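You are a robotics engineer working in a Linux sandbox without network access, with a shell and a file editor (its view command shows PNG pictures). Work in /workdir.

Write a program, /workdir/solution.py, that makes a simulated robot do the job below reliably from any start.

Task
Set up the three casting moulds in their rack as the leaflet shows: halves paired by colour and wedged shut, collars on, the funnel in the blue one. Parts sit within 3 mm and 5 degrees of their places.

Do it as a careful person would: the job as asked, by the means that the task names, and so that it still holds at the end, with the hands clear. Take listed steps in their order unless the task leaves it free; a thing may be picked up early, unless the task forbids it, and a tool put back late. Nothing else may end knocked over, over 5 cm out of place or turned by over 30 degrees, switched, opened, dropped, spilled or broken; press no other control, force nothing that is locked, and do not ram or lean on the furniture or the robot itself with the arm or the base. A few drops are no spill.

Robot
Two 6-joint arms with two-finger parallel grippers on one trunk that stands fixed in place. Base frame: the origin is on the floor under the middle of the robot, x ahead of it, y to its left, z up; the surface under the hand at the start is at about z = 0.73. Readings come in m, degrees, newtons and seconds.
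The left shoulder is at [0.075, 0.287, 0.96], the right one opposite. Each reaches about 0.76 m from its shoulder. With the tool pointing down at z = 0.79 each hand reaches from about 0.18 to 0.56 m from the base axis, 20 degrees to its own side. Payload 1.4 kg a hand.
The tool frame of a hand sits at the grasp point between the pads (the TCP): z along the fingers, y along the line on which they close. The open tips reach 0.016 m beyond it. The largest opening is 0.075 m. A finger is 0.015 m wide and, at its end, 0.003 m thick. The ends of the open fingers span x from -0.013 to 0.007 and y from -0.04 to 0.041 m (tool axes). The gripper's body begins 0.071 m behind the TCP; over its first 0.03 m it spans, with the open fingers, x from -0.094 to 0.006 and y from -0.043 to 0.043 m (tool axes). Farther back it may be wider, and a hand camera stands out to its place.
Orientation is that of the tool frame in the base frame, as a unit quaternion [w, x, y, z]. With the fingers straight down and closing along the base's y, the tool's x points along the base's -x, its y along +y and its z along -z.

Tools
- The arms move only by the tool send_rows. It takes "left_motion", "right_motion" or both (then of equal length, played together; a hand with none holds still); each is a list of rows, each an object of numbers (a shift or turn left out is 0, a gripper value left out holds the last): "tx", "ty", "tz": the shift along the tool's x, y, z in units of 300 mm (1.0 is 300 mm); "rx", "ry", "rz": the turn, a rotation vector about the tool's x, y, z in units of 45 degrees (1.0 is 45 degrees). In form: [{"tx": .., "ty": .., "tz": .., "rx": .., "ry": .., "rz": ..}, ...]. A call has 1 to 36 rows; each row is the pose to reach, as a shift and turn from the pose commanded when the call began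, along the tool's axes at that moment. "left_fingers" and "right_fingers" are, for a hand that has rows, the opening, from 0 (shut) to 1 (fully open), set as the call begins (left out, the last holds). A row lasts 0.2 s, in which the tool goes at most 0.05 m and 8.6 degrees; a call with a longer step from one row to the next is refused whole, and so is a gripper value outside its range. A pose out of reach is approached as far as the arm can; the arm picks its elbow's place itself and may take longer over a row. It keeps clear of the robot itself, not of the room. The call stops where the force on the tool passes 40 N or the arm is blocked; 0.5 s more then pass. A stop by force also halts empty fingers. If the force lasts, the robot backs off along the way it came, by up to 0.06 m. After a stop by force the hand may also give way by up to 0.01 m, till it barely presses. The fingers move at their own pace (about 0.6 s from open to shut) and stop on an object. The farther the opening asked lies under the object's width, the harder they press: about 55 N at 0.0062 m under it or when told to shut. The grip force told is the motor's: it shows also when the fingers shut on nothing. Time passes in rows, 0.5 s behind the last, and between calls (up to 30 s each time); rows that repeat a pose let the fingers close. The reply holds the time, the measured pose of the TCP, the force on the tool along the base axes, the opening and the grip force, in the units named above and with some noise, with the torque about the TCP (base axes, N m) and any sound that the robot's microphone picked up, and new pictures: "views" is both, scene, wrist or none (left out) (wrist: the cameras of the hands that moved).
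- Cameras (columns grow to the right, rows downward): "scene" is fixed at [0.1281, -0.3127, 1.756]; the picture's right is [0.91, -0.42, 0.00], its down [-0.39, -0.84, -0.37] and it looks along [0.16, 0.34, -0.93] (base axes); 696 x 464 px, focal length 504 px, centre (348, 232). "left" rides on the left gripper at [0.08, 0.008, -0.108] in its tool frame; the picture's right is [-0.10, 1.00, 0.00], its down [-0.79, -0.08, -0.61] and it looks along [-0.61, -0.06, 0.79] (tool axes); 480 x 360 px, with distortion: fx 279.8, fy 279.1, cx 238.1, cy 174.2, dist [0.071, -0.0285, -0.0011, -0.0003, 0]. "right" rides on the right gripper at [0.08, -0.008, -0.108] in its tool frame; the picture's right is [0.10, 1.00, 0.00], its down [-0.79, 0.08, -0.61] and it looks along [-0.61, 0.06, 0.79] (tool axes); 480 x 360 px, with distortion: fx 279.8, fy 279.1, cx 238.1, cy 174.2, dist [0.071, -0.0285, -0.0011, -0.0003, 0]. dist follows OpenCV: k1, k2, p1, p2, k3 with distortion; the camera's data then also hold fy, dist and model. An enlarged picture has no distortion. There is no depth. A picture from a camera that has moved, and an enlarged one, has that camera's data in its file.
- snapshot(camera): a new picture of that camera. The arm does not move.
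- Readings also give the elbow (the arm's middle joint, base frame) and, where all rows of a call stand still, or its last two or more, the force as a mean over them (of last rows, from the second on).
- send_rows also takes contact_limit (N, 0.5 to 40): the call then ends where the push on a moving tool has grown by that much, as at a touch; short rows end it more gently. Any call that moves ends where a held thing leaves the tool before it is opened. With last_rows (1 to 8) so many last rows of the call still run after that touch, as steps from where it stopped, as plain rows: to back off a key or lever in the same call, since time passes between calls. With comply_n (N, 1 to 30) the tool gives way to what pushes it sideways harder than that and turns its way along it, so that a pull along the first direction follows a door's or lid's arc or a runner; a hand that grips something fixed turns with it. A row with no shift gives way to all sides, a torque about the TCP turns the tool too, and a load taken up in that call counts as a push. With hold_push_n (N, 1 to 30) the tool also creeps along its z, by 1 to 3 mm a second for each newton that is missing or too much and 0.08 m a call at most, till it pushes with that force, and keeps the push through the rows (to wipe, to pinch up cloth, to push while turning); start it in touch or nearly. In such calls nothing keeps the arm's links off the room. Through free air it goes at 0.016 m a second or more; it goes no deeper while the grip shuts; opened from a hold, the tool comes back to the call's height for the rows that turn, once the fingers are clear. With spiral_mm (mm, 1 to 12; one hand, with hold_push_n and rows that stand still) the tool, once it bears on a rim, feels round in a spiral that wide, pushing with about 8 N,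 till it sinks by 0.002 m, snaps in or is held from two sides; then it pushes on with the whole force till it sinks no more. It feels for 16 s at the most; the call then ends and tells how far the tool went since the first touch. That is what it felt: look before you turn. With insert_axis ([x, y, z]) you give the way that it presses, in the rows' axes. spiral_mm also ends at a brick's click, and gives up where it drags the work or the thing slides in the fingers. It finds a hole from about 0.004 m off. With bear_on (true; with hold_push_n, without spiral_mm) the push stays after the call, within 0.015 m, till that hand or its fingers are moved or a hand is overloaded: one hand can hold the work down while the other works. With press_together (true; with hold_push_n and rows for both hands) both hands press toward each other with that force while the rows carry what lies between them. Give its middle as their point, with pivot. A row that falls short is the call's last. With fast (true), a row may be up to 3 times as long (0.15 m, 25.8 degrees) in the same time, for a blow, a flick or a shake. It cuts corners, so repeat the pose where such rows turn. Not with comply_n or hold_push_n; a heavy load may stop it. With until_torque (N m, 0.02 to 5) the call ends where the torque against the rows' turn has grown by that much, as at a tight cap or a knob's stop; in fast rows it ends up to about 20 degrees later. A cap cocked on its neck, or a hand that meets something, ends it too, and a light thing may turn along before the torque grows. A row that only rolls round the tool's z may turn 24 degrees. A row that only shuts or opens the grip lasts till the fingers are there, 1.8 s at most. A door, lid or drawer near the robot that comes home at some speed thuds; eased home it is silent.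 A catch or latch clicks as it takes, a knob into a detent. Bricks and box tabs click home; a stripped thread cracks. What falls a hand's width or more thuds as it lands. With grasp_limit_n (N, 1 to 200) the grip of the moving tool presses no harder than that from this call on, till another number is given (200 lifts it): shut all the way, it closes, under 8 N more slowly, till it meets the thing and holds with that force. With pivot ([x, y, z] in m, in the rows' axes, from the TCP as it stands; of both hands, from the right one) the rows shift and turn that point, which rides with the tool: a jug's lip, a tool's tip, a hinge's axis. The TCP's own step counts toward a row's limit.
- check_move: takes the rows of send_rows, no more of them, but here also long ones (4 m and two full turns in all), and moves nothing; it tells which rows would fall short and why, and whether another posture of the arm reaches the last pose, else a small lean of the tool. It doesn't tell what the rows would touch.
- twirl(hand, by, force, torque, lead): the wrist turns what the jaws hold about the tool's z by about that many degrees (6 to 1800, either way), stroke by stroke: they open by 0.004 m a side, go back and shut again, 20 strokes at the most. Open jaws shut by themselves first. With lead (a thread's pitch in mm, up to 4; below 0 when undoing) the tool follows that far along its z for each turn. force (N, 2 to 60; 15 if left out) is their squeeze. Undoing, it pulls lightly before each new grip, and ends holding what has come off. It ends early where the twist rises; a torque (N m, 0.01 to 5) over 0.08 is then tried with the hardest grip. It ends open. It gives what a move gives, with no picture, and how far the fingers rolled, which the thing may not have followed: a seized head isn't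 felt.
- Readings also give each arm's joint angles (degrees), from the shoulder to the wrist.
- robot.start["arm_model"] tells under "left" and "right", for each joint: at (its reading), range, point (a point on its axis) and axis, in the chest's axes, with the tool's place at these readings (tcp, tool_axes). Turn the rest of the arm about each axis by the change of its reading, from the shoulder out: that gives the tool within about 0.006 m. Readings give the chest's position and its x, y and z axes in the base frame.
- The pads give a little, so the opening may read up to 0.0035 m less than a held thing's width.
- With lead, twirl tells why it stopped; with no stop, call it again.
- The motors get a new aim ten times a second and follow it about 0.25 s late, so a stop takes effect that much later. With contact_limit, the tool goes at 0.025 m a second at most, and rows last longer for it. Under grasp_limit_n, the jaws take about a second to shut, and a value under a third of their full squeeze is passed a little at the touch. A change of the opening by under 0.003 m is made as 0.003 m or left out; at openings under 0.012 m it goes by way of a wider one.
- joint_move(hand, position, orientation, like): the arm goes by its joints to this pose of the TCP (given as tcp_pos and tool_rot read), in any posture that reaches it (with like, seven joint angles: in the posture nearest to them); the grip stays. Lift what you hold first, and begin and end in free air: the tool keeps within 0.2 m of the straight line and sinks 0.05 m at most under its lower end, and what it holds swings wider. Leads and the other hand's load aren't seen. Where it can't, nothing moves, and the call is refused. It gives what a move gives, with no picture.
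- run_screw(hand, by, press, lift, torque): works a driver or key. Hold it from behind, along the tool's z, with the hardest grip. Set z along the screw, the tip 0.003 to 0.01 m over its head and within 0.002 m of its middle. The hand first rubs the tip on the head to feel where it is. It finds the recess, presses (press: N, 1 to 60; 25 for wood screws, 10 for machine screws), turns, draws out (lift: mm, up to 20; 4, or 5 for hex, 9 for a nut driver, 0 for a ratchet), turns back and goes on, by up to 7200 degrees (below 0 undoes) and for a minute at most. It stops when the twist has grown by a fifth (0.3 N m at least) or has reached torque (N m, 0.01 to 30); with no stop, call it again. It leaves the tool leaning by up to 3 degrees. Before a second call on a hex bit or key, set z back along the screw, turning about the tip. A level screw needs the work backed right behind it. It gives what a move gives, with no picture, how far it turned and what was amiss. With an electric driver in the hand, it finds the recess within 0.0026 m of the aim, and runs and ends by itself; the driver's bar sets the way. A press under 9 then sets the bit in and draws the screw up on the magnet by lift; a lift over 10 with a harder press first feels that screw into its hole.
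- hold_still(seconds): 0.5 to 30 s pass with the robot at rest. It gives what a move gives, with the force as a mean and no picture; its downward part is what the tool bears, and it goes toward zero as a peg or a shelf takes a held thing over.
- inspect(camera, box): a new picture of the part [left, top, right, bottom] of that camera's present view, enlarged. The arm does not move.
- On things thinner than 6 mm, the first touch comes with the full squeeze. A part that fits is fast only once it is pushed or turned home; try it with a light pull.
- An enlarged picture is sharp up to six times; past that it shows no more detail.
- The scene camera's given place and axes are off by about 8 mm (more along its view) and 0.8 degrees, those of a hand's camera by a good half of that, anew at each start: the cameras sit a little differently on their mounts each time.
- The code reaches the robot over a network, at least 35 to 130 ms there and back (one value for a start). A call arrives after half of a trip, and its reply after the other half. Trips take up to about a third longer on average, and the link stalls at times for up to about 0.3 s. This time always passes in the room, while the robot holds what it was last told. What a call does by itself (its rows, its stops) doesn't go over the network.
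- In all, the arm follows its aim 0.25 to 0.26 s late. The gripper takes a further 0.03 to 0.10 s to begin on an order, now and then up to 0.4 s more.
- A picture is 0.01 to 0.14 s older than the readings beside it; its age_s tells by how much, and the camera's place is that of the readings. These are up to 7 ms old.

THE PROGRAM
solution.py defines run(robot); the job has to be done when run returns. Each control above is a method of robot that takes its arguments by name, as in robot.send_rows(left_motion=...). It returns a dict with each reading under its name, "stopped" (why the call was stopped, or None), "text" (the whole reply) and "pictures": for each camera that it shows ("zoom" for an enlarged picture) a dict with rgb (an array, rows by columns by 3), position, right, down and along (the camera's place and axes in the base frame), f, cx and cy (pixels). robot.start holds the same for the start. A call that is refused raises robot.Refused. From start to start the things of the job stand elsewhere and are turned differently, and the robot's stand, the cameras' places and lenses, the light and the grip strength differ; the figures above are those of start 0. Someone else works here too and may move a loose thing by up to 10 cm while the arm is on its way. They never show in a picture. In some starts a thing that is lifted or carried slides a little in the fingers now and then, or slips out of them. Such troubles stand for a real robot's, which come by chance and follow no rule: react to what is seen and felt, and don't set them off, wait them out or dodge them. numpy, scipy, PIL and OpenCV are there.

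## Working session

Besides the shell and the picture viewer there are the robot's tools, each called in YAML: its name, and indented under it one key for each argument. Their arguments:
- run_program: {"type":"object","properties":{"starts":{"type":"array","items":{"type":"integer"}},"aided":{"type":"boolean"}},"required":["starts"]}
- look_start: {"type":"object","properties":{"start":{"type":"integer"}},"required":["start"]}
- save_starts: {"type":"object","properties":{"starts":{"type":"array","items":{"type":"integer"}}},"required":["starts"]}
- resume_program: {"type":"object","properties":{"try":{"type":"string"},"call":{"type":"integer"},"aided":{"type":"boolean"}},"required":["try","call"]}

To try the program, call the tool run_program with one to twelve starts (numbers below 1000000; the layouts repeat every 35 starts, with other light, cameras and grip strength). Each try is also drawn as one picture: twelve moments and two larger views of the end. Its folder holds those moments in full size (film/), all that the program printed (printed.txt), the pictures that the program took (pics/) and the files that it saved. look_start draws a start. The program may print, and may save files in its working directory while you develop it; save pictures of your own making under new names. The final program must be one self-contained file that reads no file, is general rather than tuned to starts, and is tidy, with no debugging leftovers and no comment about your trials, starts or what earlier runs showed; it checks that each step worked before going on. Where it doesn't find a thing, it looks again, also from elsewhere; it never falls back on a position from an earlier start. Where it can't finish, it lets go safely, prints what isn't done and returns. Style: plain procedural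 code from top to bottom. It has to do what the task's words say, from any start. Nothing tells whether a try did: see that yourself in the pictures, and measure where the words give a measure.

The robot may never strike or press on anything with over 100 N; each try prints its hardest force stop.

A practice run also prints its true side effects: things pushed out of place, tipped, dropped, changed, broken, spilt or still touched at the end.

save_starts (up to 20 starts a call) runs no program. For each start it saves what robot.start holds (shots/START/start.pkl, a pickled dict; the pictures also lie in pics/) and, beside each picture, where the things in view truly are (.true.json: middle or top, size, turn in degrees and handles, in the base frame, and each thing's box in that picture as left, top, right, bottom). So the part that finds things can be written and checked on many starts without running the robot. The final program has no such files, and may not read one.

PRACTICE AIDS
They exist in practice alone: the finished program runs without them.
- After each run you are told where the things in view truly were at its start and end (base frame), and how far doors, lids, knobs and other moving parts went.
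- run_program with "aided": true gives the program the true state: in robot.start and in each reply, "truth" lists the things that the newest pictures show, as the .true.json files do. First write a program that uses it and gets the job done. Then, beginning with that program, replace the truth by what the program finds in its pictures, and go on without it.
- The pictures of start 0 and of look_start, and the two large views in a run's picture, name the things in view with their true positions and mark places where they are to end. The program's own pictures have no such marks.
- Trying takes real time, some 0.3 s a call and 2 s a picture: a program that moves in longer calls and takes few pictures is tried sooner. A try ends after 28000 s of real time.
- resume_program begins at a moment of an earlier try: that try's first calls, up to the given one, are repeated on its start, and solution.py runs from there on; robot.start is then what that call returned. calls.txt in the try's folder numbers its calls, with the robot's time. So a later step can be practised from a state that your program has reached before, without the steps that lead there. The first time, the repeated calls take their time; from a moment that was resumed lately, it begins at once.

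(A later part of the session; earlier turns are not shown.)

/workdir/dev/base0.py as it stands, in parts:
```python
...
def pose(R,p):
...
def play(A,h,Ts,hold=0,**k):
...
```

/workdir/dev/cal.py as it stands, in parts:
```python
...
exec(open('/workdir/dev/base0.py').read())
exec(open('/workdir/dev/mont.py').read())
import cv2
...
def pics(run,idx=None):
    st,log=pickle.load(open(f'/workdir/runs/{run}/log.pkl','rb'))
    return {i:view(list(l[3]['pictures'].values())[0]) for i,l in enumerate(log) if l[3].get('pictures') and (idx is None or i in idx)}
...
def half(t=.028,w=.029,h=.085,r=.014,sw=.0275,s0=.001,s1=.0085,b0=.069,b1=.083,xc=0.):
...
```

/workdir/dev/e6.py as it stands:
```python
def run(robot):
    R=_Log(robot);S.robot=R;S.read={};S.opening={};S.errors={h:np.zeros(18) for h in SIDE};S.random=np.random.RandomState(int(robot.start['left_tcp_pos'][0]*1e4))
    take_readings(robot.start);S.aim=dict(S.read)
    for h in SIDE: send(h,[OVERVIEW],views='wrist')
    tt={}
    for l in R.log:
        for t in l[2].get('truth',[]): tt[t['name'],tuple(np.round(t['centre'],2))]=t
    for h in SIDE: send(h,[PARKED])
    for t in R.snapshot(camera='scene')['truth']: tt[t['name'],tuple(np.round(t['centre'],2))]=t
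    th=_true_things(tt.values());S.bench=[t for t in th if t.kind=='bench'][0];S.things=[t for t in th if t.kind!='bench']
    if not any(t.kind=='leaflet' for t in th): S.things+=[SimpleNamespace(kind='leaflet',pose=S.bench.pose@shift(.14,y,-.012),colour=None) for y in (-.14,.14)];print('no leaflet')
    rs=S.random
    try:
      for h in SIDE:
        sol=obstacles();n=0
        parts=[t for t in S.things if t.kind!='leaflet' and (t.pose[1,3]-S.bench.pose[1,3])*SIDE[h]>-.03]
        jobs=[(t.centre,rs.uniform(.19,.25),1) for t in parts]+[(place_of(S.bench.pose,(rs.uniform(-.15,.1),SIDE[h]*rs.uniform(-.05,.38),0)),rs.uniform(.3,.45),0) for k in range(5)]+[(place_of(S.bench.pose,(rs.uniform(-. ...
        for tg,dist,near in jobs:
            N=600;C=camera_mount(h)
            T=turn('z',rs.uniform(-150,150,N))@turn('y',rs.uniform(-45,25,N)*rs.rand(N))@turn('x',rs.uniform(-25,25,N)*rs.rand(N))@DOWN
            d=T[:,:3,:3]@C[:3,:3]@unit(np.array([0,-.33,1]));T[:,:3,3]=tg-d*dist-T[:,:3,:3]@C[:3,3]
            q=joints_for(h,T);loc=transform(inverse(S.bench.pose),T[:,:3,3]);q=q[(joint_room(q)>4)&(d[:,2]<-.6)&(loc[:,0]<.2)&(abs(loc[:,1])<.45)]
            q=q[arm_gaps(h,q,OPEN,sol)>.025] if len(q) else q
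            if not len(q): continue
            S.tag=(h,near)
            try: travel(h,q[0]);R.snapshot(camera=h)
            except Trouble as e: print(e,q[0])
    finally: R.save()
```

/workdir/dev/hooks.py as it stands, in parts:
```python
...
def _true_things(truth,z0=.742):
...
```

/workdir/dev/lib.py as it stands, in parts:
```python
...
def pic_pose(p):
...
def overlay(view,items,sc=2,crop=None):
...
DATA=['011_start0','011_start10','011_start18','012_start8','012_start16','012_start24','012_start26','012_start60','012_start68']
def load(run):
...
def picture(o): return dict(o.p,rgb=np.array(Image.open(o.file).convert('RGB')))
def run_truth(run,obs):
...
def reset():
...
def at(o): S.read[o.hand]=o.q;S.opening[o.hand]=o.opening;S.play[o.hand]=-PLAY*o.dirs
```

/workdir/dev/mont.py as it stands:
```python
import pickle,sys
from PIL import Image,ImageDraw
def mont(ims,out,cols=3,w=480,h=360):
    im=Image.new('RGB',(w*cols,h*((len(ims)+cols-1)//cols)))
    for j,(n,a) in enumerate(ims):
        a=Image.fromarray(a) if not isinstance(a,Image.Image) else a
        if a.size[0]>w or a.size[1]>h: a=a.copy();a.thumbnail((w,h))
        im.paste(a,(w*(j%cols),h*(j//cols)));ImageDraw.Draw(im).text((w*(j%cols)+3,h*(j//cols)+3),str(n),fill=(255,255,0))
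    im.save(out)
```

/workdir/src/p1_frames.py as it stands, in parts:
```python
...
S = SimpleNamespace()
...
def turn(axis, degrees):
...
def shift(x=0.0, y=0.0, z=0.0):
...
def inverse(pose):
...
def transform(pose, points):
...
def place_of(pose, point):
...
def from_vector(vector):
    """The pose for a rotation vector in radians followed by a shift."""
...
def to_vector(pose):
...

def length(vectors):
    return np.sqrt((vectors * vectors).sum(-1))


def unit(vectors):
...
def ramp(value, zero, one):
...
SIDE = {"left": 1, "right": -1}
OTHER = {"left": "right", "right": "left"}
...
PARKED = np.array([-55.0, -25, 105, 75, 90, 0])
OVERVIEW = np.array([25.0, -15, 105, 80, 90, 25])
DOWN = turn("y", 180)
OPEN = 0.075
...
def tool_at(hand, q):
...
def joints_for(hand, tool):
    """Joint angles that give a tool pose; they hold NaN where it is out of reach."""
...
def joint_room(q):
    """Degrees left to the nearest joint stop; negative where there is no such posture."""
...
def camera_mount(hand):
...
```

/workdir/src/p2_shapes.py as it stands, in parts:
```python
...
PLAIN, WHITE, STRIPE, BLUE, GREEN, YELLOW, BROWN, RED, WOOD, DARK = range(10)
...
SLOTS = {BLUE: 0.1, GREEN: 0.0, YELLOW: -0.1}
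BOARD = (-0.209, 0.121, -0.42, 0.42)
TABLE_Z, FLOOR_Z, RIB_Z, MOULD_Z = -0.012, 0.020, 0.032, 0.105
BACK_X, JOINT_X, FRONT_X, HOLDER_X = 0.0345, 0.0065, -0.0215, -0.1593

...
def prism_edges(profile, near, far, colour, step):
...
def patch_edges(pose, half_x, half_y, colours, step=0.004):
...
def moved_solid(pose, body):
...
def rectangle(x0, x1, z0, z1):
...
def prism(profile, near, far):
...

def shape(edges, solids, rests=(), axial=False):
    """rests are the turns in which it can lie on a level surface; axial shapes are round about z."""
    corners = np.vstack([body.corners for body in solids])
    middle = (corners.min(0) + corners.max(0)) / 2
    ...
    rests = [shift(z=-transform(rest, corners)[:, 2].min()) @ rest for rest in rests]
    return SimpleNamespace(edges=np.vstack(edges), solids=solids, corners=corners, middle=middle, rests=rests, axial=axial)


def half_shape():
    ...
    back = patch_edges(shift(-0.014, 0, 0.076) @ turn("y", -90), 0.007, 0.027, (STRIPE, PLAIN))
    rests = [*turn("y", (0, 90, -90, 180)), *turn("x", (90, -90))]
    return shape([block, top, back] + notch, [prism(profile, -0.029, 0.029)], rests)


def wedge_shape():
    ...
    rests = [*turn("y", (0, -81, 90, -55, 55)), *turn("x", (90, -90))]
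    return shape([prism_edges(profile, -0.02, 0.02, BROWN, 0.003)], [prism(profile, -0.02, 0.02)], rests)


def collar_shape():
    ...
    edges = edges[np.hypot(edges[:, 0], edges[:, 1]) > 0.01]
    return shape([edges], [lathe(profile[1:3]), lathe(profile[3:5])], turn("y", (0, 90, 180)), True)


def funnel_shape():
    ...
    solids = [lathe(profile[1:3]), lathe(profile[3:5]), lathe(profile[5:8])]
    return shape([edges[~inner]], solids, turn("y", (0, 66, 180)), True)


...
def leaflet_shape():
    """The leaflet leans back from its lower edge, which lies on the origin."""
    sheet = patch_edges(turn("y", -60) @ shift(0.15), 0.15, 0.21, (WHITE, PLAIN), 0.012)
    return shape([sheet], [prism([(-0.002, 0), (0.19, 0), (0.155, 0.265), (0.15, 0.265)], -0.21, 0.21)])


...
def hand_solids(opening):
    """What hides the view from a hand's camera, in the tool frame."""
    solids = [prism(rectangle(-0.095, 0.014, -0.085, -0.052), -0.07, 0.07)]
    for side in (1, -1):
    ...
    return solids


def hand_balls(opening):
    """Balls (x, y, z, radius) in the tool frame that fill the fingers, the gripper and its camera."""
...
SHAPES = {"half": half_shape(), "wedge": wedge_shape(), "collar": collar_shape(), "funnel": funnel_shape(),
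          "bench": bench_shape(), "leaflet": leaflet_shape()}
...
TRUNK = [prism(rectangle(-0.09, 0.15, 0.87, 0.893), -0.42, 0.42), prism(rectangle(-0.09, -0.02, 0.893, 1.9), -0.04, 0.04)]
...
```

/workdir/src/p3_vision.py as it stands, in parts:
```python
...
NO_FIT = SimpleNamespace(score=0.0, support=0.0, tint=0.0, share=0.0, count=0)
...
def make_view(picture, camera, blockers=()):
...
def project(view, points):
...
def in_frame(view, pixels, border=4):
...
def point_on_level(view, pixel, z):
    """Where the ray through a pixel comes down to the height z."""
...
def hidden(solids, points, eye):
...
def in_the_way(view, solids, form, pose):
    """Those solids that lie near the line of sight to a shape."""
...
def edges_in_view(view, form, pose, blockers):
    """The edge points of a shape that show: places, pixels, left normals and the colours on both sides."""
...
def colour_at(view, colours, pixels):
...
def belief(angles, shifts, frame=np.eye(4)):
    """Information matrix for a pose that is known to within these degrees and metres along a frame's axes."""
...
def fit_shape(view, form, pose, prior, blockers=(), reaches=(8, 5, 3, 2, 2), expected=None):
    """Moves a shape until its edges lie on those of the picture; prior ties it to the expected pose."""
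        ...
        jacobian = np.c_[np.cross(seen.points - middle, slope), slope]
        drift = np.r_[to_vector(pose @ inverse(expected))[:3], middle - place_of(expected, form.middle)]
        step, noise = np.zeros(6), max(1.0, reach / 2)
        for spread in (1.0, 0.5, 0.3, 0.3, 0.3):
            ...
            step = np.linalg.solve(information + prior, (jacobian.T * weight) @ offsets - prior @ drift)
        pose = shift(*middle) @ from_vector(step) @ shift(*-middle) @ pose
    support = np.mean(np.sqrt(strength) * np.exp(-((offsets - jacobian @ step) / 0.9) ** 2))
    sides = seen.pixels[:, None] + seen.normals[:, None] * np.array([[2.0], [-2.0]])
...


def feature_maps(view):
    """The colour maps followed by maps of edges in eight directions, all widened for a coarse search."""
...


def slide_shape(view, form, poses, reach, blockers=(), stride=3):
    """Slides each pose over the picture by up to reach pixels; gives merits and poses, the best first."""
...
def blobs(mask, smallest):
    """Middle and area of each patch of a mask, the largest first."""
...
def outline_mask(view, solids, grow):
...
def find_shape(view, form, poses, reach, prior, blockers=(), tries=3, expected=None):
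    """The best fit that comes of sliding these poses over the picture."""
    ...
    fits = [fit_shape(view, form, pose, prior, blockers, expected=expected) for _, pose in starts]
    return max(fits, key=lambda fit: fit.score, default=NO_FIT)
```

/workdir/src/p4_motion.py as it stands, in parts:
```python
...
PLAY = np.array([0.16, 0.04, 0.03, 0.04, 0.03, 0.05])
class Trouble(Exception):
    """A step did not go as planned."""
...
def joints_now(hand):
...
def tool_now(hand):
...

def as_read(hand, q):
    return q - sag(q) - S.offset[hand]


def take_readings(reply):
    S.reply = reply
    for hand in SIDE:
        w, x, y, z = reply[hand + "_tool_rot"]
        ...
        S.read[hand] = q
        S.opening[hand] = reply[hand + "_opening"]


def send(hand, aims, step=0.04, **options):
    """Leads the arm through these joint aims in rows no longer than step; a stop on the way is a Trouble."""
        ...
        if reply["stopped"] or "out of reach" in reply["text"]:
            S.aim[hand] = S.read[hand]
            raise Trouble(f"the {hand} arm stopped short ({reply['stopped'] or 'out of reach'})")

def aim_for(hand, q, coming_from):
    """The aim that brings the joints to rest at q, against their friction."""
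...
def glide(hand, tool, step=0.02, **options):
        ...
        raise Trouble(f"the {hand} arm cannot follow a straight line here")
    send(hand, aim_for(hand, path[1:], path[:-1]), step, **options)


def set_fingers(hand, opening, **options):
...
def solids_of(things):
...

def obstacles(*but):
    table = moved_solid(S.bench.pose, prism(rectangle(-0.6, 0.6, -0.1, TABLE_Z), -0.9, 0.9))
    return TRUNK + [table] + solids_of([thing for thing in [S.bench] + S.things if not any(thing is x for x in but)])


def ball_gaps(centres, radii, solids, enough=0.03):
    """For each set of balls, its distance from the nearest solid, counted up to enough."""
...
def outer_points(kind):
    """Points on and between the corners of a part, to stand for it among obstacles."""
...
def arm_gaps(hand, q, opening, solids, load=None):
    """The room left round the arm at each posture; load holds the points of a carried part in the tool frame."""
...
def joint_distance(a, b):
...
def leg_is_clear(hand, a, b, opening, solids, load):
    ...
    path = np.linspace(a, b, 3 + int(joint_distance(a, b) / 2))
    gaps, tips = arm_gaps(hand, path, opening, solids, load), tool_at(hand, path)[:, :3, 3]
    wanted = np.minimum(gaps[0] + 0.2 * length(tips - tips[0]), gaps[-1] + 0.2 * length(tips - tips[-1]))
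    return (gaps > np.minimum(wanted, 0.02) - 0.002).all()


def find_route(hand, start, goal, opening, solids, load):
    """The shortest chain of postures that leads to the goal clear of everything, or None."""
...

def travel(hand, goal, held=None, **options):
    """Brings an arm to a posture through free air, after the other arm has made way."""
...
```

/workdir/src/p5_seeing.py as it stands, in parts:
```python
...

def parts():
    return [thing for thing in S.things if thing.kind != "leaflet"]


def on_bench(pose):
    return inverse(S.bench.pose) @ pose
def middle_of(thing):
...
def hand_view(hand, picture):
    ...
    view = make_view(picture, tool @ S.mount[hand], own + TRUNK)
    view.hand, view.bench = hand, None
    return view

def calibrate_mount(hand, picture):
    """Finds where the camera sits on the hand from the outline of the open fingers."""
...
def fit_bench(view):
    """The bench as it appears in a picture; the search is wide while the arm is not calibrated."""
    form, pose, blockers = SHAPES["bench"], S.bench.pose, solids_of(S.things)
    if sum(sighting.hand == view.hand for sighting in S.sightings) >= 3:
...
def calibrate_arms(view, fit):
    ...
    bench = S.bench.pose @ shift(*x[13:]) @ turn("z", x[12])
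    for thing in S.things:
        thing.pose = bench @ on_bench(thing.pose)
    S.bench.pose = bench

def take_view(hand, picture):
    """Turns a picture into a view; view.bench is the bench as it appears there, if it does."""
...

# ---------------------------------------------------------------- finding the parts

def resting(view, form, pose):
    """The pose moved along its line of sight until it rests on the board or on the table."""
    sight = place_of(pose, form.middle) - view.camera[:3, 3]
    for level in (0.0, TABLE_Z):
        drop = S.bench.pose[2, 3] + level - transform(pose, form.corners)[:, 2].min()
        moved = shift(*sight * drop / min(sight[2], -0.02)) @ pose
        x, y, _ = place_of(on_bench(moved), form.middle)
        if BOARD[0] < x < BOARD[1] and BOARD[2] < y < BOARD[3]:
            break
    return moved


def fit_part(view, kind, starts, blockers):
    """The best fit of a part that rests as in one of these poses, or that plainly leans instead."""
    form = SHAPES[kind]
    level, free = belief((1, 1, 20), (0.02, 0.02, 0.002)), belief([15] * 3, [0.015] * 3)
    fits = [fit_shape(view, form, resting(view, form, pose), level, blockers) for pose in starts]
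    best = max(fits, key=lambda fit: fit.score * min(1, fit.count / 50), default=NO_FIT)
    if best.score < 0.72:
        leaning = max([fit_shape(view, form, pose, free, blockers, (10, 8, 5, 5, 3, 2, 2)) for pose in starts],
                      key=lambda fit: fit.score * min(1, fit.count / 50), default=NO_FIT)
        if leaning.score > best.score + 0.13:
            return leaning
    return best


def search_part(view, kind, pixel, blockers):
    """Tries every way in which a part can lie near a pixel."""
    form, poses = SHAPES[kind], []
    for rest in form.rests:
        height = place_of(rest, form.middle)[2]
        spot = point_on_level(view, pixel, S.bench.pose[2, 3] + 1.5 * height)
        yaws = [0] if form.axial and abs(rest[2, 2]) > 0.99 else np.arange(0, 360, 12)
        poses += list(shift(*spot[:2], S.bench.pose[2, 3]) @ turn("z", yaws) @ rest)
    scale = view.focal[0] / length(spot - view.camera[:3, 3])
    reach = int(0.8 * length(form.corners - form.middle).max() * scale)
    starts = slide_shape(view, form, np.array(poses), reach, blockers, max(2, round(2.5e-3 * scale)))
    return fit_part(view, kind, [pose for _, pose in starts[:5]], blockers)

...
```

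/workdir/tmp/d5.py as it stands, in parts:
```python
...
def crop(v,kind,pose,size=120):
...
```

View /workdir/tmp/a.png

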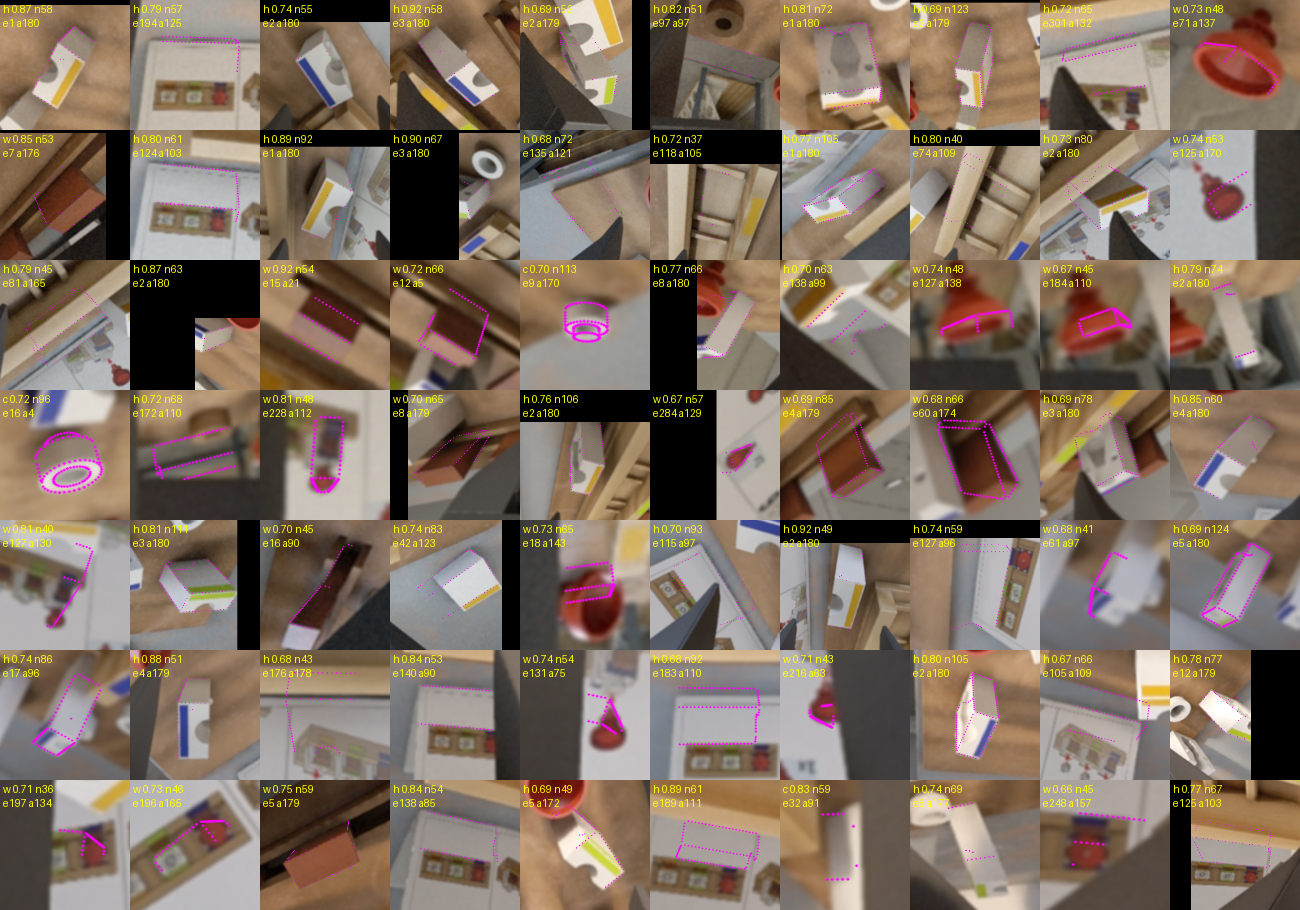

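```bash
cd /workdir && cat > tmp/l1.py <<'EOF'
exec(open('dev/lib.py').read())
ims=[]
for run in DATA:
    obs=load(run);th=run_truth(run,obs);reset();B=[t for t in th if t.kind=='bench'][0];S.bench=B
    o=[o for o in obs if o.cam=='scene'][1];p=picture(o);v=make_view(p,pic_pose(p),TRUNK);v.hand=None
    f=fit_bench(v);v.camera=B.pose@inverse(f.pose)@v.camera
    L=[t for t in th if t.kind=='leaflet']
    print(run,p['position'],round(f.support,2),f.count,[ (t.centre,t.yaw) for t in L])
    if L: ims.append((run,overlay(v,[(SHAPES['leaflet'],L[0].pose)],1)))
mont(ims[:4],'tmp/a.png',2,696,464)
EOF
python tmp/l1.py
```

```text
011_start0 [ 0.1281 -0.3127  1.756 ] 0.69 698 [(array([0.643, 0.004, 0.863]), -81.0)]
011_start10 [ 0.0969 -0.8264  1.0724] 0.57 703 [(array([0.604, 0.081, 0.863]), -90.0)]
011_start18 [0.1233 0.0996 1.8256] 0.66 739 [(array([ 0.75 , -0.246,  0.863]), -134.0)]
012_start8 [ 0.0478 -0.7075  1.2324] 0.26 681 [(array([ 0.617, -0.057,  0.863]), -90.0)]
012_start16 [-0.0919 -0.4444  1.9162] 0.61 755 [(array([0.632, 0.27 , 0.863]), -89.0)]
012_start24 [0.0415 0.1772 1.8677] 0.67 722 [(array([0.726, 0.274, 0.863]), -95.0)]
012_start26 [-0.9741  0.0859  1.8558] 0.62 468 [(array([ 0.723, -0.177,  0.863]), -140.0)]
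012_start60 [ 0.1147 -0.2048  1.7465] 0.66 715 [(array([0.641, 0.156, 0.863]), -82.0)]
012_start68 [-0.1439 -0.975   1.3523] 0.61 623 [(array([0.622, 0.16 , 0.863]), -89.0)]
```

View /workdir/tmp/a.png

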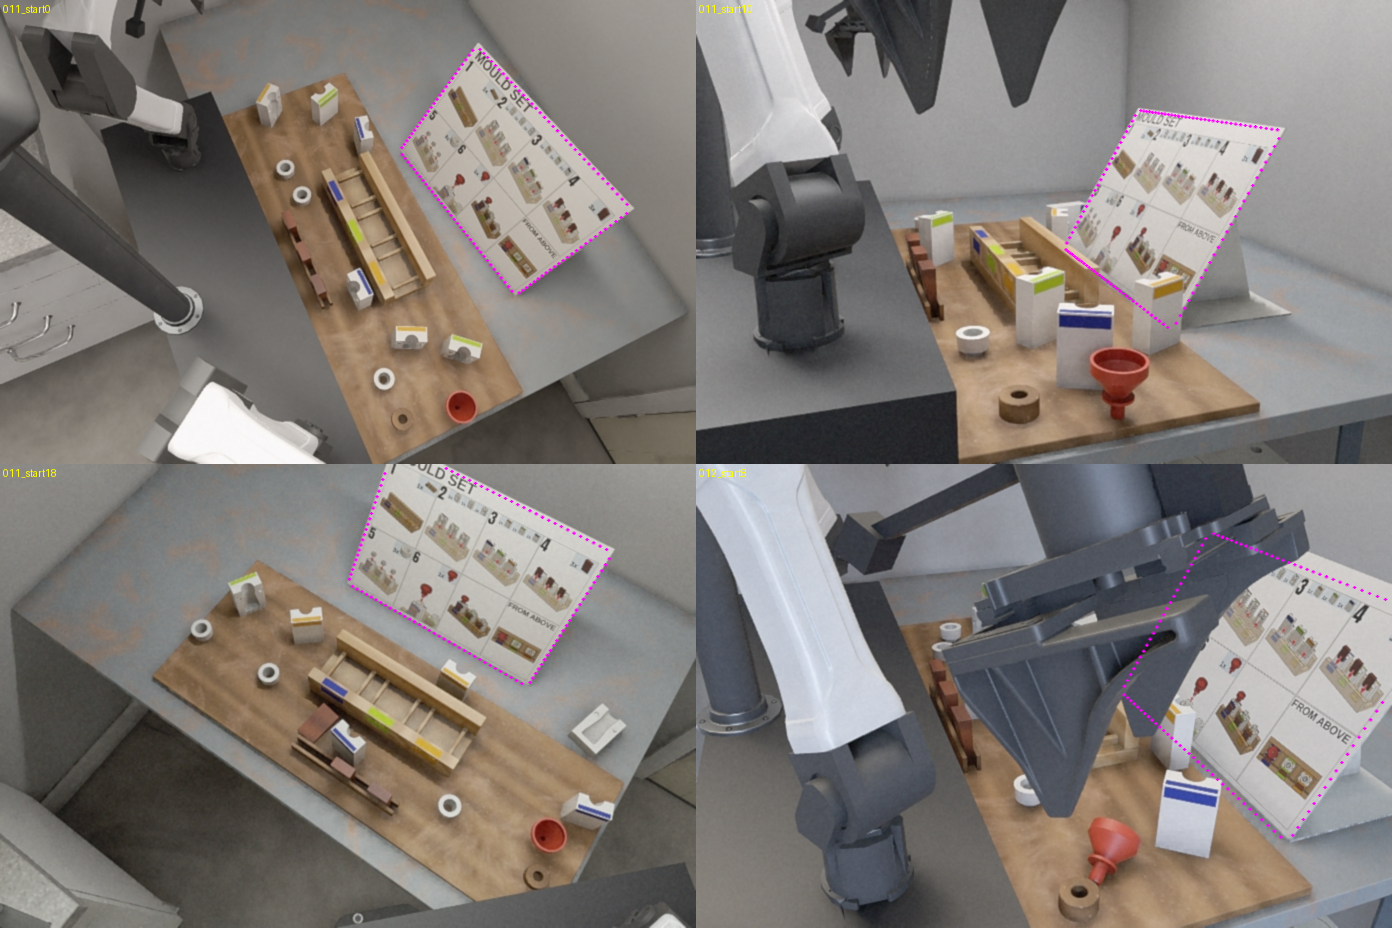

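```bash
cd /workdir && cat > tmp/l2.py <<'EOF'
exec(open('dev/lib.py').read())
def search_leaflet(view):
    poses=[S.bench.pose@shift(x,y,TABLE_Z)@turn('z',yaw) for x in (.14,.19) for y in np.arange(-.16,.17,.04) for yaw in range(-12,13,4)]
    form=SHAPES['leaflet'];blockers=solids_of([S.bench]+S.things)
    starts=slide_shape(view,form,np.array(poses),21,blockers)
    fits=[fit_shape(view,form,resting(view,form,p),belief((.5,.5,10),(.03,.03,.002)),blockers,(12,8,5,3,2)) for _,p in starts[:6]]
    return max(fits,key=lambda f:f.score*f.count**.5,default=NO_FIT)
for run in DATA:
    st,obs,th=pickle.load(open(f'tmp/st_{run}.pkl','rb'));S.__dict__.update(st)
    B=[t for t in th if t.kind=='bench'][0].pose;L=[t for t in th if t.kind=='leaflet'][0].pose;msg=''
    for o in obs[:10]:
        at(o);v=hand_view(o.hand,picture(o));f=search_leaflet(v)
        if f.count>30:
            e=to_vector(inverse(inverse(B)@L)@on_bench(f.pose));sd=np.sqrt(np.diag(np.linalg.inv(f.information+belief((.5,.5,10),(.03,.03,.002)))))
            msg+=' [%.2f n%d e %.0f %.0f %.0f s%.1f]'%(f.score,f.count,e[3]*1e3,e[4]*1e3,e[2]*57,1e3*length(sd[3:5]))
    print(run[4:],msg)
EOF
time python tmp/l2.py
```

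```text
start0  [0.90 n31 e -4 -0 -0 s1.9] [0.90 n39 e -6 5 -1 s1.9] [0.94 n43 e -4 -0 -1 s1.8]
start10  [0.85 n35 e -4 -0 0 s1.7] [0.88 n57 e -5 2 -0 s1.2] [0.90 n56 e -8 3 0 s1.5]
start18  [0.73 n41 e 6 -4 0 s3.3]
start8  [0.70 n45 e -21 243 0 s2.1]
start16  [0.75 n38 e -0 2 -1 s1.7]
start24 
start26  [0.85 n40 e 3 -23 -0 s3.1]
start60  [0.84 n44 e -5 -1 0 s2.6]
start68  [0.99 n55 e -2 5 -1 s1.3] [0.75 n38 e -14 -4 -0 s2.6]
real	0m8.019s
user	0m7.575s
sys	0m0.632s
```

```bash
cd /workdir && python - <<'EOF'
s=open('src/p2_shapes.py').read()
s=s.replace('''def shape(edges, solids, rests=(), axial=False):
    """rests are the turns in which it can lie on a level surface; axial shapes are round about z."""
''','''def shape(edges, solids, rests=(), twins=(), axial=False):
    """rests are the turns in which it lies on a level surface, twins the moves after which it looks
    nearly the same; axial shapes are round about z."""
''')
s=s.replace('''    return SimpleNamespace(edges=np.vstack(edges), solids=solids, corners=corners, middle=middle, rests=rests, axial=axial)''',
'''    return SimpleNamespace(edges=np.vstack(edges), solids=solids, corners=corners, middle=middle, rests=rests,
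                           twins=[np.eye(4), *twins], axial=axial)''')
s=s.replace('''    rests = [*turn("y", (0, 90, -90, 180)), *turn("x", (90, -90))]
    return shape([block, top, back] + notch, [prism(profile, -0.029, 0.029)], rests)''','''    rests = [*turn("y", (0, 90, -90)), *turn("x", (90, -90))]
    twins = [shift(z=0.0425) @ turn(axis, 180) @ shift(z=-0.0425) for axis in "xyz"]
    return shape([block, top, back] + notch, [prism(profile, -0.029, 0.029)], rests, twins)''')
s=s.replace('''    return shape([prism_edges(profile, -0.02, 0.02, BROWN, 0.003)], [prism(profile, -0.02, 0.02)], rests)''',
'''    bisector = shift(-0.00625, 0, 0.035) @ turn("y", -4.465)
    twin = bisector @ turn("z", 180) @ inverse(bisector)
    return shape([prism_edges(profile, -0.02, 0.02, BROWN, 0.003)], [prism(profile, -0.02, 0.02)], rests, [twin])''')
s=s.replace('''turn("y", (0, 90, 180)), True)''','''turn("y", (0, 90, 180)), axial=True)''').replace('''turn("y", (0, 66, 180)), True)''','''turn("y", (0, 66, 180)), axial=True)''')
s=s.replace('''prism(rectangle(-0.095, 0.014, -0.085, -0.052), -0.07, 0.07)]''','''prism(rectangle(-0.095, 0.01, -0.1, -0.067), -0.07, 0.07)]''')
s=s.replace('''    sheet = patch_edges(turn("y", -60) @ shift(0.15), 0.15, 0.21, (WHITE, PLAIN), 0.012)''','''    sheet = patch_edges(turn("y", -60) @ shift(0.15), 0.15, 0.21, (WHITE, PLAIN), 0.008)''')
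s=s.replace('''BOARD = (-0.209, 0.121, -0.42, 0.42)
''','''BOARD = (-0.209, 0.121, -0.42, 0.42)
COUNTS = {"half": 6, "wedge": 3, "collar": 3, "funnel": 1}
''')
s+='''TABLE = prism(rectangle(-0.6, 0.6, -0.1, TABLE_Z), -0.9, 0.9)
LOOSE_ZONE = prism(rectangle(-0.22, 0.25, -0.1, 0.085), -0.5, 0.5)
LEAFLET_ZONE = prism([(0.12, -0.1), (0.5, -0.1), (0.5, 0.26), (0.25, 0.26), (0.12, 0.02)], -0.45, 0.45)
'''
open('src/p2_shapes.py','w').write(s)

s=open('src/p1_frames.py').read()
s=s.replace('''def length(vectors):''','''def nudged(pose, point, change):
    """A pose turned about one of its points and shifted, both along the base axes."""
    pivot = place_of(pose, point)
    return shift(*pivot) @ from_vector(change) @ shift(*-pivot) @ pose


def change_between(before, after, point):
    return np.r_[to_vector(after @ inverse(before))[:3], place_of(after, point) - place_of(before, point)]


def length(vectors):''')
open('src/p1_frames.py','w').write(s)

s=open('src/p3_vision.py').read()
s=s.replace('''        drift = np.r_[to_vector(pose @ inverse(expected))[:3], middle - place_of(expected, form.middle)]
''','''        drift = change_between(expected, pose, form.middle)
''').replace('''        pose = shift(*middle) @ from_vector(step) @ shift(*-middle) @ pose
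''','''        pose = nudged(pose, form.middle, step)
''')
s=s.replace('''def feature_maps(view):''','''def evidence(fit):
    """Ranks rival fits: of two equally good ones, the one that explains more edges wins."""
    return (fit.score - 0.4) * fit.count if fit.count else -99.0


def feature_maps(view):''')
s=s.replace('''    return max(fits, key=lambda fit: fit.score, default=NO_FIT)''','''    return max(fits, key=evidence, default=NO_FIT)''')
open('src/p3_vision.py','w').write(s)

s=open('src/p4_motion.py').read()
s=s.replace('''    table = moved_solid(S.bench.pose, prism(rectangle(-0.6, 0.6, -0.1, TABLE_Z), -0.9, 0.9))
    return TRUNK + [table] + solids_of([thing for thing in [S.bench] + S.things if not any(thing is x for x in but)])
''','''    zones = [moved_solid(S.bench.pose, zone) for zone in ([TABLE] if S.leaflet else [TABLE, LEAFLET_ZONE])]
    return TRUNK + zones + surroundings(*but)
''')
s=s.replace('''def obstacles(*but):''','''def surroundings(*but):
    return solids_of([thing for thing in [S.bench, S.leaflet] + S.parts if thing and not any(thing is x for x in but)])


def obstacles(*but):''')
s=s.replace('''    gaps, tips = arm_gaps(hand, path, opening, solids, load), tool_at(hand, path)[:, :3, 3]
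    wanted = np.minimum(gaps[0] + 0.2 * length(tips - tips[0]), gaps[-1] + 0.2 * length(tips - tips[-1]))
    return (gaps > np.minimum(wanted, 0.02) - 0.002).all()
''','''    tips = tool_at(hand, path)[:, :3, 3]
    for group, enough in (([moved_solid(S.bench.pose, LOOSE_ZONE)], 0.01), (solids, 0.02)):
        gaps = arm_gaps(hand, path, opening, group, load)
        wanted = np.minimum(gaps[0] + 0.2 * length(tips - tips[0]), gaps[-1] + 0.2 * length(tips - tips[-1]))
        if (gaps < np.minimum(wanted, enough) - 0.002).any():
            return False
    return True
''')
s=s[:s.index('def travel(')]+'''def regain_aim(hand):
    """After a stop the commanded pose is known only roughly; a move to an absolute pose settles it."""
    tool = tool_at(hand, S.aim[hand])
    x, y, z, w = Rotation.from_matrix(tool[:3, :3]).as_quat().tolist()
    try:
        take_readings(S.robot.joint_move(hand=hand, position=tool[:3, 3].tolist(), orientation=[w, x, y, z],
                                         like=np.insert(S.aim[hand], 2, 0).tolist()))
    except S.robot.Refused:
        return
    S.aim_known[hand] = True


def travel(hand, goal, opening=None):
    """Brings an arm to a posture through free air, after the other arm has made way."""
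    if goal is not PARKED and joint_distance(joints_now(OTHER[hand]), PARKED) > 15:
        travel(OTHER[hand], PARKED)
    start, held = joints_now(hand), held_by(hand)
    load = transform(held.grip, outer_points(held.kind)) if held else None
    route = find_route(hand, start, goal, max(S.opening[hand], opening or 0), obstacles(held), load)
    if route is None:
        raise Trouble(f"no clear way for the {hand} arm")
    before = ([start] + route)[-2]
    last_aim = aim_for(hand, goal, before)
    corners = [as_read(hand, q) for q in route[:-1] for _ in range(2)]
    near_goal = last_aim + (before - goal) * min(0.3, 2 / (joint_distance(before, goal) + 1e-6))
    fingers = {hand + "_fingers": min(1.0, opening / OPEN)} if opening is not None else {}
    send(hand, corners + [near_goal, last_aim, last_aim], 0.03 if held else 0.045, **fingers)
    if not S.aim_known[hand]:
        regain_aim(hand)
'''
s=s.replace('''            S.aim[hand] = S.read[hand]
            raise Trouble''','''            S.aim[hand], S.aim_known[hand] = S.read[hand], False
            raise Trouble''')
s=s.replace('''def as_read(hand, q):''','''def held_by(hand):
    return S.held if S.held and S.held.hand == hand else None


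def as_read(hand, q):''')
s=s.replace('''        S.opening[hand] = reply[hand + "_opening"]
''','''        S.opening[hand] = reply[hand + "_opening"]
    if S.held:
        S.held.pose = tool_now(S.held.hand) @ S.held.grip
''')
s=s.replace("    S.reply = reply\n","    S.reply = reply  # dbg\n")
s=s.replace('''    send(hand, aim_for(hand, path[1:], path[:-1]), step, **options)
''','''    send(hand, aim_for(hand, path[1:], path[:-1]), step, **options)
    _note("glide", hand, tool)  # dbg
''')
open('src/p4_motion.py','w').write(s)

s=open('src/p5_seeing.py').read()
s=s[:s.index('# ---------------------------------------------------------------- finding the parts')]
s=s.replace('''def parts():
    return [thing for thing in S.things if thing.kind != "leaflet"]


''','')
s=s.replace('solids_of(S.things)','surroundings(S.bench)')
s=s.replace('''    for thing in S.things:
        thing.pose = bench @ on_bench(thing.pose)
''','''    for thing in filter(None, S.parts + [S.leaflet]):
        thing.pose = bench @ on_bench(thing.pose)
''')
s=s.replace('''    view.hand, view.bench = hand, None
''','''    view.hand, view.tool, view.bench = hand, tool, None
    if held_by(hand):
        S.held.pose = tool @ S.held.grip
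''')
s+='''# ---------------------------------------------------------------- finding the parts

GROUNDS = [(FLOOR_Z, (-0.03, BACK_X, -0.15, 0.15)), (0.0, BOARD), (TABLE_Z, (-9, 9, -9, 9))]
LEVEL, LEANING = belief((0.5, 0.5, 20), (0.02, 0.02, 0.001)), belief([15] * 3, [0.015] * 3)
ARM_ERROR = np.linalg.inv(belief([0.5] * 3, [0.0015] * 3))


def resting(view, form, pose):
    """The pose moved along its line of sight until it rests in the rack, on the board or on the table."""
    sight = place_of(pose, form.middle) - view.camera[:3, 3]
    for level, (x0, x1, y0, y1) in GROUNDS:
        drop = S.bench.pose[2, 3] + level - transform(pose, form.corners)[:, 2].min()
        moved = shift(*sight * drop / min(sight[2], -0.02)) @ pose
        x, y, _ = place_of(on_bench(moved), form.middle)
        if x0 < x < x1 and y0 < y < y1:
            break
    return moved


def search_leaflet(view):
    """Keeps the best fit of the leaflet so far, and counts the views that agree on it."""
    form, blockers = SHAPES["leaflet"], surroundings(S.leaflet)
    poses = [S.bench.pose @ shift(x, y, TABLE_Z) @ turn("z", yaw)
             for x in (0.14, 0.19) for y in np.arange(-0.16, 0.17, 0.04) for yaw in range(-12, 13, 4)]
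    fits = [fit_shape(view, form, resting(view, form, pose), LEVEL, blockers, (12, 8, 5, 3, 2))
            for _, pose in slide_shape(view, form, np.array(poses), 21, blockers)[:6]]
    fit = max(fits, key=evidence, default=NO_FIT)
    if fit.score > 0.65 and fit.count > 45 and np.linalg.inv(fit.information + LEVEL)[3:, 3:].trace() < 0.004 ** 2:
        same = S.leaflet and length(fit.pose[:3, 3] - S.leaflet.pose[:3, 3]) < 0.012
        if not S.leaflet or evidence(fit) > S.leaflet.evidence:
            S.leaflet = SimpleNamespace(kind="leaflet", pose=fit.pose, evidence=evidence(fit), sure=same)
        S.leaflet.sure = S.leaflet.sure or same


def search_part(view, kind, pixel, blockers):
    """Tries every way in which a part can lie near a pixel; gives the best fit and the belief behind it."""
    form, poses = SHAPES[kind], []
    for rest in form.rests:
        height = place_of(rest, form.middle)[2]
        spot = point_on_level(view, pixel, S.bench.pose[2, 3] + 1.5 * height)
        yaws = [0] if form.axial and abs(rest[2, 2]) > 0.99 else np.arange(0, 360, 12)
        poses += list(shift(*spot[:2], S.bench.pose[2, 3]) @ turn("z", yaws) @ rest)
    scale = view.focal[0] / length(spot - view.camera[:3, 3])
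    reach = int(0.8 * length(form.corners - form.middle).max() * scale)
    starts = [pose for _, pose in slide_shape(view, form, np.array(poses), reach, blockers, max(2, round(2.5e-3 * scale)))[:6]]
    level = max([fit_shape(view, form, resting(view, form, pose), LEVEL, blockers) for pose in starts], key=evidence, default=NO_FIT)
    if 0.3 < level.score < 0.72:
        leaning = max([fit_shape(view, form, pose, LEANING, blockers, (10, 8, 5, 5, 3, 2, 2)) for pose in starts], key=evidence)
        if leaning.score > level.score + 0.13 and evidence(leaning) > evidence(level):
            return leaning, LEANING, kind
    return level, LEVEL, kind


def clues(view):
    """Masks of the pixels that may belong to a part, with the kinds of part that they suggest."""
    palest = view.smooth.min(-1)
    width = int(0.075 * view.focal[0] / (view.camera[2, 3] - S.table)) | 1
    ground = cv2.morphologyEx(palest, cv2.MORPH_OPEN, np.ones((width, width)))
    return [(view.colours[STRIPE] > 0.6, ["half"]), (view.colours[RED] > 0.6, ["funnel", "wedge"]),
            (view.colours[BROWN] > 0.6, ["wedge"]), ((view.colours[WHITE] > 0.5) & (palest > 1.22 * ground + 8), ["collar", "half"])]


def note_sighting(view, part, fit):
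    """Records where a part was seen from, and the colour of its stripe."""
    part.misses, part.seen_in, part.apparent = 0, view.number, fit.pose
    if all(length(eye - view.camera[:3, 3]) > 0.06 for eye in part.eyes):
        part.eyes.append(view.camera[:3, 3])
    inside = (fit.seen.colours[:, 0] == STRIPE) & (fit.seen.signs[:, 0] > 0)
    pixels = fit.seen.pixels[inside] + 1.5 * fit.seen.normals[inside]
    for colour in SLOTS:
        part.votes[colour] += colour_at(view, colour, pixels).sum()


def find_new_parts(view):
    """Explains the coloured patches that no known thing accounts for."""
    labels = [moved_solid(S.bench.pose, prism(rectangle(-0.056, -0.04, 0.031, 0.062), y - 0.025, y + 0.025)) for y in SLOTS.values()]
    known = outline_mask(view, view.blockers + surroundings(S.bench) + labels, 3)
    for mask, kinds in clues(view):
        for pixel, area in blobs(cv2.erode((mask & ~known).astype(np.uint8), np.ones((2, 2))), 12)[:10]:
            spot = point_on_level(view, pixel, S.bench.pose[2, 3] + 0.03)
            x, y, _ = place_of(inverse(S.bench.pose), spot)
            distance = length(spot - view.camera[:3, 3])
            on_table = -0.3 < x < (0.32 if S.leaflet else BOARD[1]) and abs(y) < 0.56 and distance < 0.65
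            if known[int(pixel[1]), int(pixel[0])] or not on_table or not 0.006 < np.sqrt(area) * distance / view.focal[0] < 0.12:
                continue
            fit, prior, kind = max([search_part(view, kind, pixel, surroundings()) for kind in kinds], key=lambda item: evidence(item[0]))
            if fit.score > 0.5 and fit.share > 0.5 and evidence(fit) > 10:
                part = SimpleNamespace(kind=kind, pose=fit.pose, eyes=[], votes=dict.fromkeys(SLOTS, 0.0), step=None,
                                       merits=np.zeros(len(SHAPES[kind].twins)),
                                       spread=np.linalg.inv(prior + np.linalg.inv(9 * np.linalg.inv(fit.information + 1e-3 * prior) + ARM_ERROR)))
                note_sighting(view, part, fit)
                S.parts.append(part)
                known |= outline_mask(view, solids_of([part]), 3)


def refit(view, part, expected, spread, reach=9):
    form, prior, blockers = SHAPES[part.kind], np.linalg.inv(spread), surroundings(part)
    starts = [expected] + [pose for _, pose in slide_shape(view, form, expected[None], reach, blockers, 2)]
    return max([fit_shape(view, form, pose, prior, blockers, (6, 4, 3, 2, 2), expected) for pose in starts], key=evidence)


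def in_rack(part):
    x, y, _ = place_of(on_bench(part.pose), SHAPES[part.kind].middle)
    return abs(x) < 0.06 and abs(y) < 0.16


def track(view, part):
    """Updates a known part from a view, as a Kalman filter does, and drops it when it is plainly gone."""
    form = SHAPES[part.kind]
    drift = view.bench @ inverse(S.bench.pose) if view.bench is not None and in_rack(part) else np.eye(4)
    seen = edges_in_view(view, form, drift @ part.pose, in_the_way(view, view.blockers + surroundings(part), form, part.pose))
    if len(seen.points) < 20 or seen.share < (0.2 if part.step else 0.45) or length(middle_of(part) - view.camera[:3, 3]) > 0.6:
        return
    spread = part.spread + np.diag(np.r_[0, 0, np.radians(2), 0.0015, 0.0015, 0] ** 2)
    settled = part.step or len(form.twins) == 1 or part.merits[1:].max() < -40
    fits = [refit(view, part, drift @ part.pose @ twin, spread + ARM_ERROR) for twin in form.twins[:1 if settled else 4]]
    best = 0
    if not settled and max(fit.score for fit in fits) > 0.5:
        part.merits += [max(evidence(fit), 0) for fit in fits]
        best = part.merits.argmax()
        part.merits = part.merits[np.arange(len(fits)) ^ best] - part.merits[best]
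        part.pose = part.pose @ form.twins[best]
    fit = fits[best]
    _tracked(view, part, fit, seen)  # dbg
    if fit.score > (0.35 if part.step else 0.48):
        change = change_between(part.pose, inverse(drift) @ fit.pose, form.middle)
        part.pose = nudged(part.pose, form.middle, spread @ np.linalg.solve(spread + ARM_ERROR, change))
        noise = ARM_ERROR + 9 * np.linalg.inv(fit.information + np.eye(6))
        part.spread = spread - spread @ np.linalg.solve(spread + noise, spread)
        note_sighting(view, part, fit)
    else:
        part.misses += 2 if fit.score < 0.3 and seen.share > 0.7 else 1
        if part.misses >= min(len(part.eyes), 2) and not part.step:
            forget(part)


def forget(part):
    S.parts = [other for other in S.parts if other is not part]


def fit_held(view):
    """Measures how the part sits between the fingers; it may have slid or swung there."""
    part, form = S.held, SHAPES[S.held.kind]
    fit = refit(view, part, part.pose, np.linalg.inv(belief((1.5, 3, 1.5), (0.003, 0.001, 0.003), view.tool)), 12)
    if fit.score < 0.55:
        poses = view.tool @ turn("y", np.arange(-60, 61, 6))[:, None] @ shift(z=np.array([0, 0.008])) @ part.grip
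        prior = belief((4, 10, 4), (0.008, 0.0015, 0.008), view.tool)
        fit = max(fit, find_shape(view, form, poses.reshape(-1, 4, 4), 30, prior, surroundings(part), 5), key=evidence)
    _held(view, fit)  # dbg
    if fit.score > 0.4:
        part.pose, part.grip, part.seen_in = fit.pose, inverse(view.tool) @ fit.pose, view.number


def look(hand, picture=None):
    """Takes a picture with a hand's camera and updates all that it shows."""
    picture = picture or S.robot.snapshot(camera=hand)["pictures"][hand]
    if S.mount_support[hand] < 0.9 and S.opening[hand] > OPEN - 0.001 and not S.held:
        calibrate_mount(hand, picture)
    view = S.last_view[hand] = take_view(hand, picture)
    view.number = S.views = S.views + 1
    if held_by(hand):
        fit_held(view)
    if S.bench:
        if not (S.leaflet and S.leaflet.sure):
            search_leaflet(view)
        for part in sorted(S.parts, key=lambda part: length(middle_of(part) - view.camera[:3, 3])):
            if part is not S.held:
                track(view, part)
        if not S.held:
            find_new_parts(view)
    return view


# ---------------------------------------------------------------- looking around

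CELLS = np.array([(x, y, 0.012) for x in np.arange(-0.24, 0.29, 0.025) for y in np.arange(-0.5, 0.51, 0.025)])


def would_show(hand, tool, points, solids):
    """How well a hand's camera would show each point from a tool pose, from 0 to 1."""
    view = SimpleNamespace(**{**vars(S.last_view[hand]), "camera": tool @ S.mount[hand]})
    pixels, depth = project(view, points)
    shows = in_frame(view, pixels, 35) & (depth > 0.05)
    fingers = np.zeros(len(points), bool)
    fingers[shows] = S.finger_mask[hand][pixels[shows, 1].astype(int), pixels[shows, 0].astype(int)]
    shows &= ~fingers
    shows[shows] = ~hidden(solids, points[shows], view.camera[:3, 3])
    return shows * ramp(length(points - view.camera[:3, 3]), 0.65, 0.3)


def look_at(points, weights, hands=tuple(SIDE), distances=(0.24, 0.45), solids=None):
    """Looks from the posture that shows the most of these weighted points; tells how well each showed."""
    options, count = [], 500
    solids = TRUNK + surroundings() if solids is None else solids
    for hand in hands:
        draw = S.random.uniform
        targets = points[S.random.choice(len(points), count, p=weights / weights.sum())]
        tools = turn("z", draw(-150, 150, count)) @ turn("y", draw(-55, 25, count) * draw(0, 1, count)) @ turn("x", draw(-20, 20, count)) @ DOWN
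        cameras = tools @ S.mount[hand]
        sights = cameras[:, :3, :3] @ unit(np.array([0, -0.33, 1]))
        tools[:, :3, 3] = targets - sights * draw(*distances, (count, 1)) - cameras[:, :3, 3]
        q = joints_for(hand, tools)
        q = q[(joint_room(as_read(hand, q)) > 6) & (sights[:, 2] < -0.45) & (abs(place_of(on_bench(tools), (0, 0, 0))[:, 1]) < 0.45)]
        q = q[arm_gaps(hand, q, OPEN, obstacles() + [moved_solid(S.bench.pose, LOOSE_ZONE)]) > 0.025] if len(q) else q
        for posture in q[:40]:
            shown = would_show(hand, tool_at(hand, posture), points, solids)
            options.append((shown @ weights / (200 + joint_distance(posture, joints_now(hand))), hand, posture, shown))
    for gain, hand, posture, shown in sorted(options, key=lambda option: -option[0])[:3]:
        try:
            travel(hand, posture, OPEN)
        except Trouble as trouble:
            print(trouble)
            continue
        look(hand)
        return shown
    return np.zeros(len(points))


def look_at_part(part):
    """Looks at a part from close by, and from another side than before."""
    points = transform(part.pose, outer_points(part.kind)) + (0, 0, 0.002)
    look_at(points, np.ones(len(points)), distances=(0.2, 0.33), solids=TRUNK + surroundings(part))


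def colour_of(half):
    colour = max(half.votes, key=half.votes.get)
    return colour if half.votes[colour] > max(12, 0.6 * sum(half.votes.values())) else None


def is_sure(part):
    if part.step:
        return True
    return len(part.eyes) >= 2 and part.merits[1:].max(initial=-99) < (-6 if len(part.eyes) < 5 else 1)


def is_complete(kind):
    return sum(part.kind == kind and is_sure(part) for part in S.parts) >= COUNTS[kind]


def survey(kinds, near=None, limit=24):
    """Looks over the board, first round the point near, until all parts of these kinds are known for sure."""
    interest = np.where((abs(CELLS[:, 1]) < BOARD[3]) & (CELLS[:, 0] > BOARD[0]) & (CELLS[:, 0] < BOARD[1]), 1.0, 0.3)
    if near is not None:
        interest *= 1 + 30 * (length((transform(S.bench.pose, CELLS) - near)[:, :2]) < 0.13)
    for _ in range(limit):
        missing = [kind for kind in kinds if not is_complete(kind)]
        doubtful = [part for part in S.parts if part.kind in missing and not is_sure(part) and part.checks < 4]
        if not missing:
            return
        if doubtful:
            doubtful[0].checks += 1
            look_at_part(doubtful[0])
        else:
            interest *= 1 - 0.9 * look_at(transform(S.bench.pose, CELLS), interest)


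def get_bearings():
    """Finds the bench and the leaflet, and calibrates both arms on the bench."""
    for hand in SIDE:
        look(hand, S.robot.start["pictures"][hand])
    for swing in (0, -25, 15, -50):
        for hand in SIDE:
            send(hand, [OVERVIEW + (swing, 0, 0, 0, 0, swing)] * 2)
            view = look(hand)
            S.finger_mask[hand] = outline_mask(view, view.blockers[:-len(TRUNK)], 20)
            send(hand, [OVERVIEW])
        if S.bench:
            break
    else:
        raise Trouble("the rack was not found")
    rack = transform(shift(), [(x, y, 0.075) for x in (-0.05, 0.05) for y in (-0.15, 0, 0.15)])
    sheet = [(x, y, z) for x, z in ((0.14, 0.01), (0.2, 0.12)) for y in np.arange(-0.35, 0.36, 0.05)]
    for hand in SIDE:
        for _ in range(6):
            if sum(sighting.hand == hand for sighting in S.sightings) < 4:
                look_at(transform(S.bench.pose, rack), np.ones(len(rack)), [hand])
        for _ in range(3):
            if not (S.leaflet and S.leaflet.sure):
                look_at(transform(S.bench.pose, sheet), np.ones(len(sheet)), [hand], (0.35, 0.6), TRUNK)
'''
s=s.replace("eyes=[], votes=dict.fromkeys(SLOTS, 0.0), step=None,","eyes=[], votes=dict.fromkeys(SLOTS, 0.0), step=None, checks=0,")
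s=s.replace("rack = transform(shift(), [(x, y, 0.075) for x in (-0.05, 0.05) for y in (-0.15, 0, 0.15)])","rack = [(x, y, 0.075) for x in (-0.05, 0.05) for y in (-0.15, 0, 0.15)]")
open('src/p5_seeing.py','w').write(s)
EOF
cat > src/p6_planning.py <<'EOF'


# ---------------------------------------------------------------- choosing grasps

PAD = (-0.001, 0, 0.006)
PLAY_ROOM, STANDOFF, REGRASP = 0.016, 0.1, 3.0
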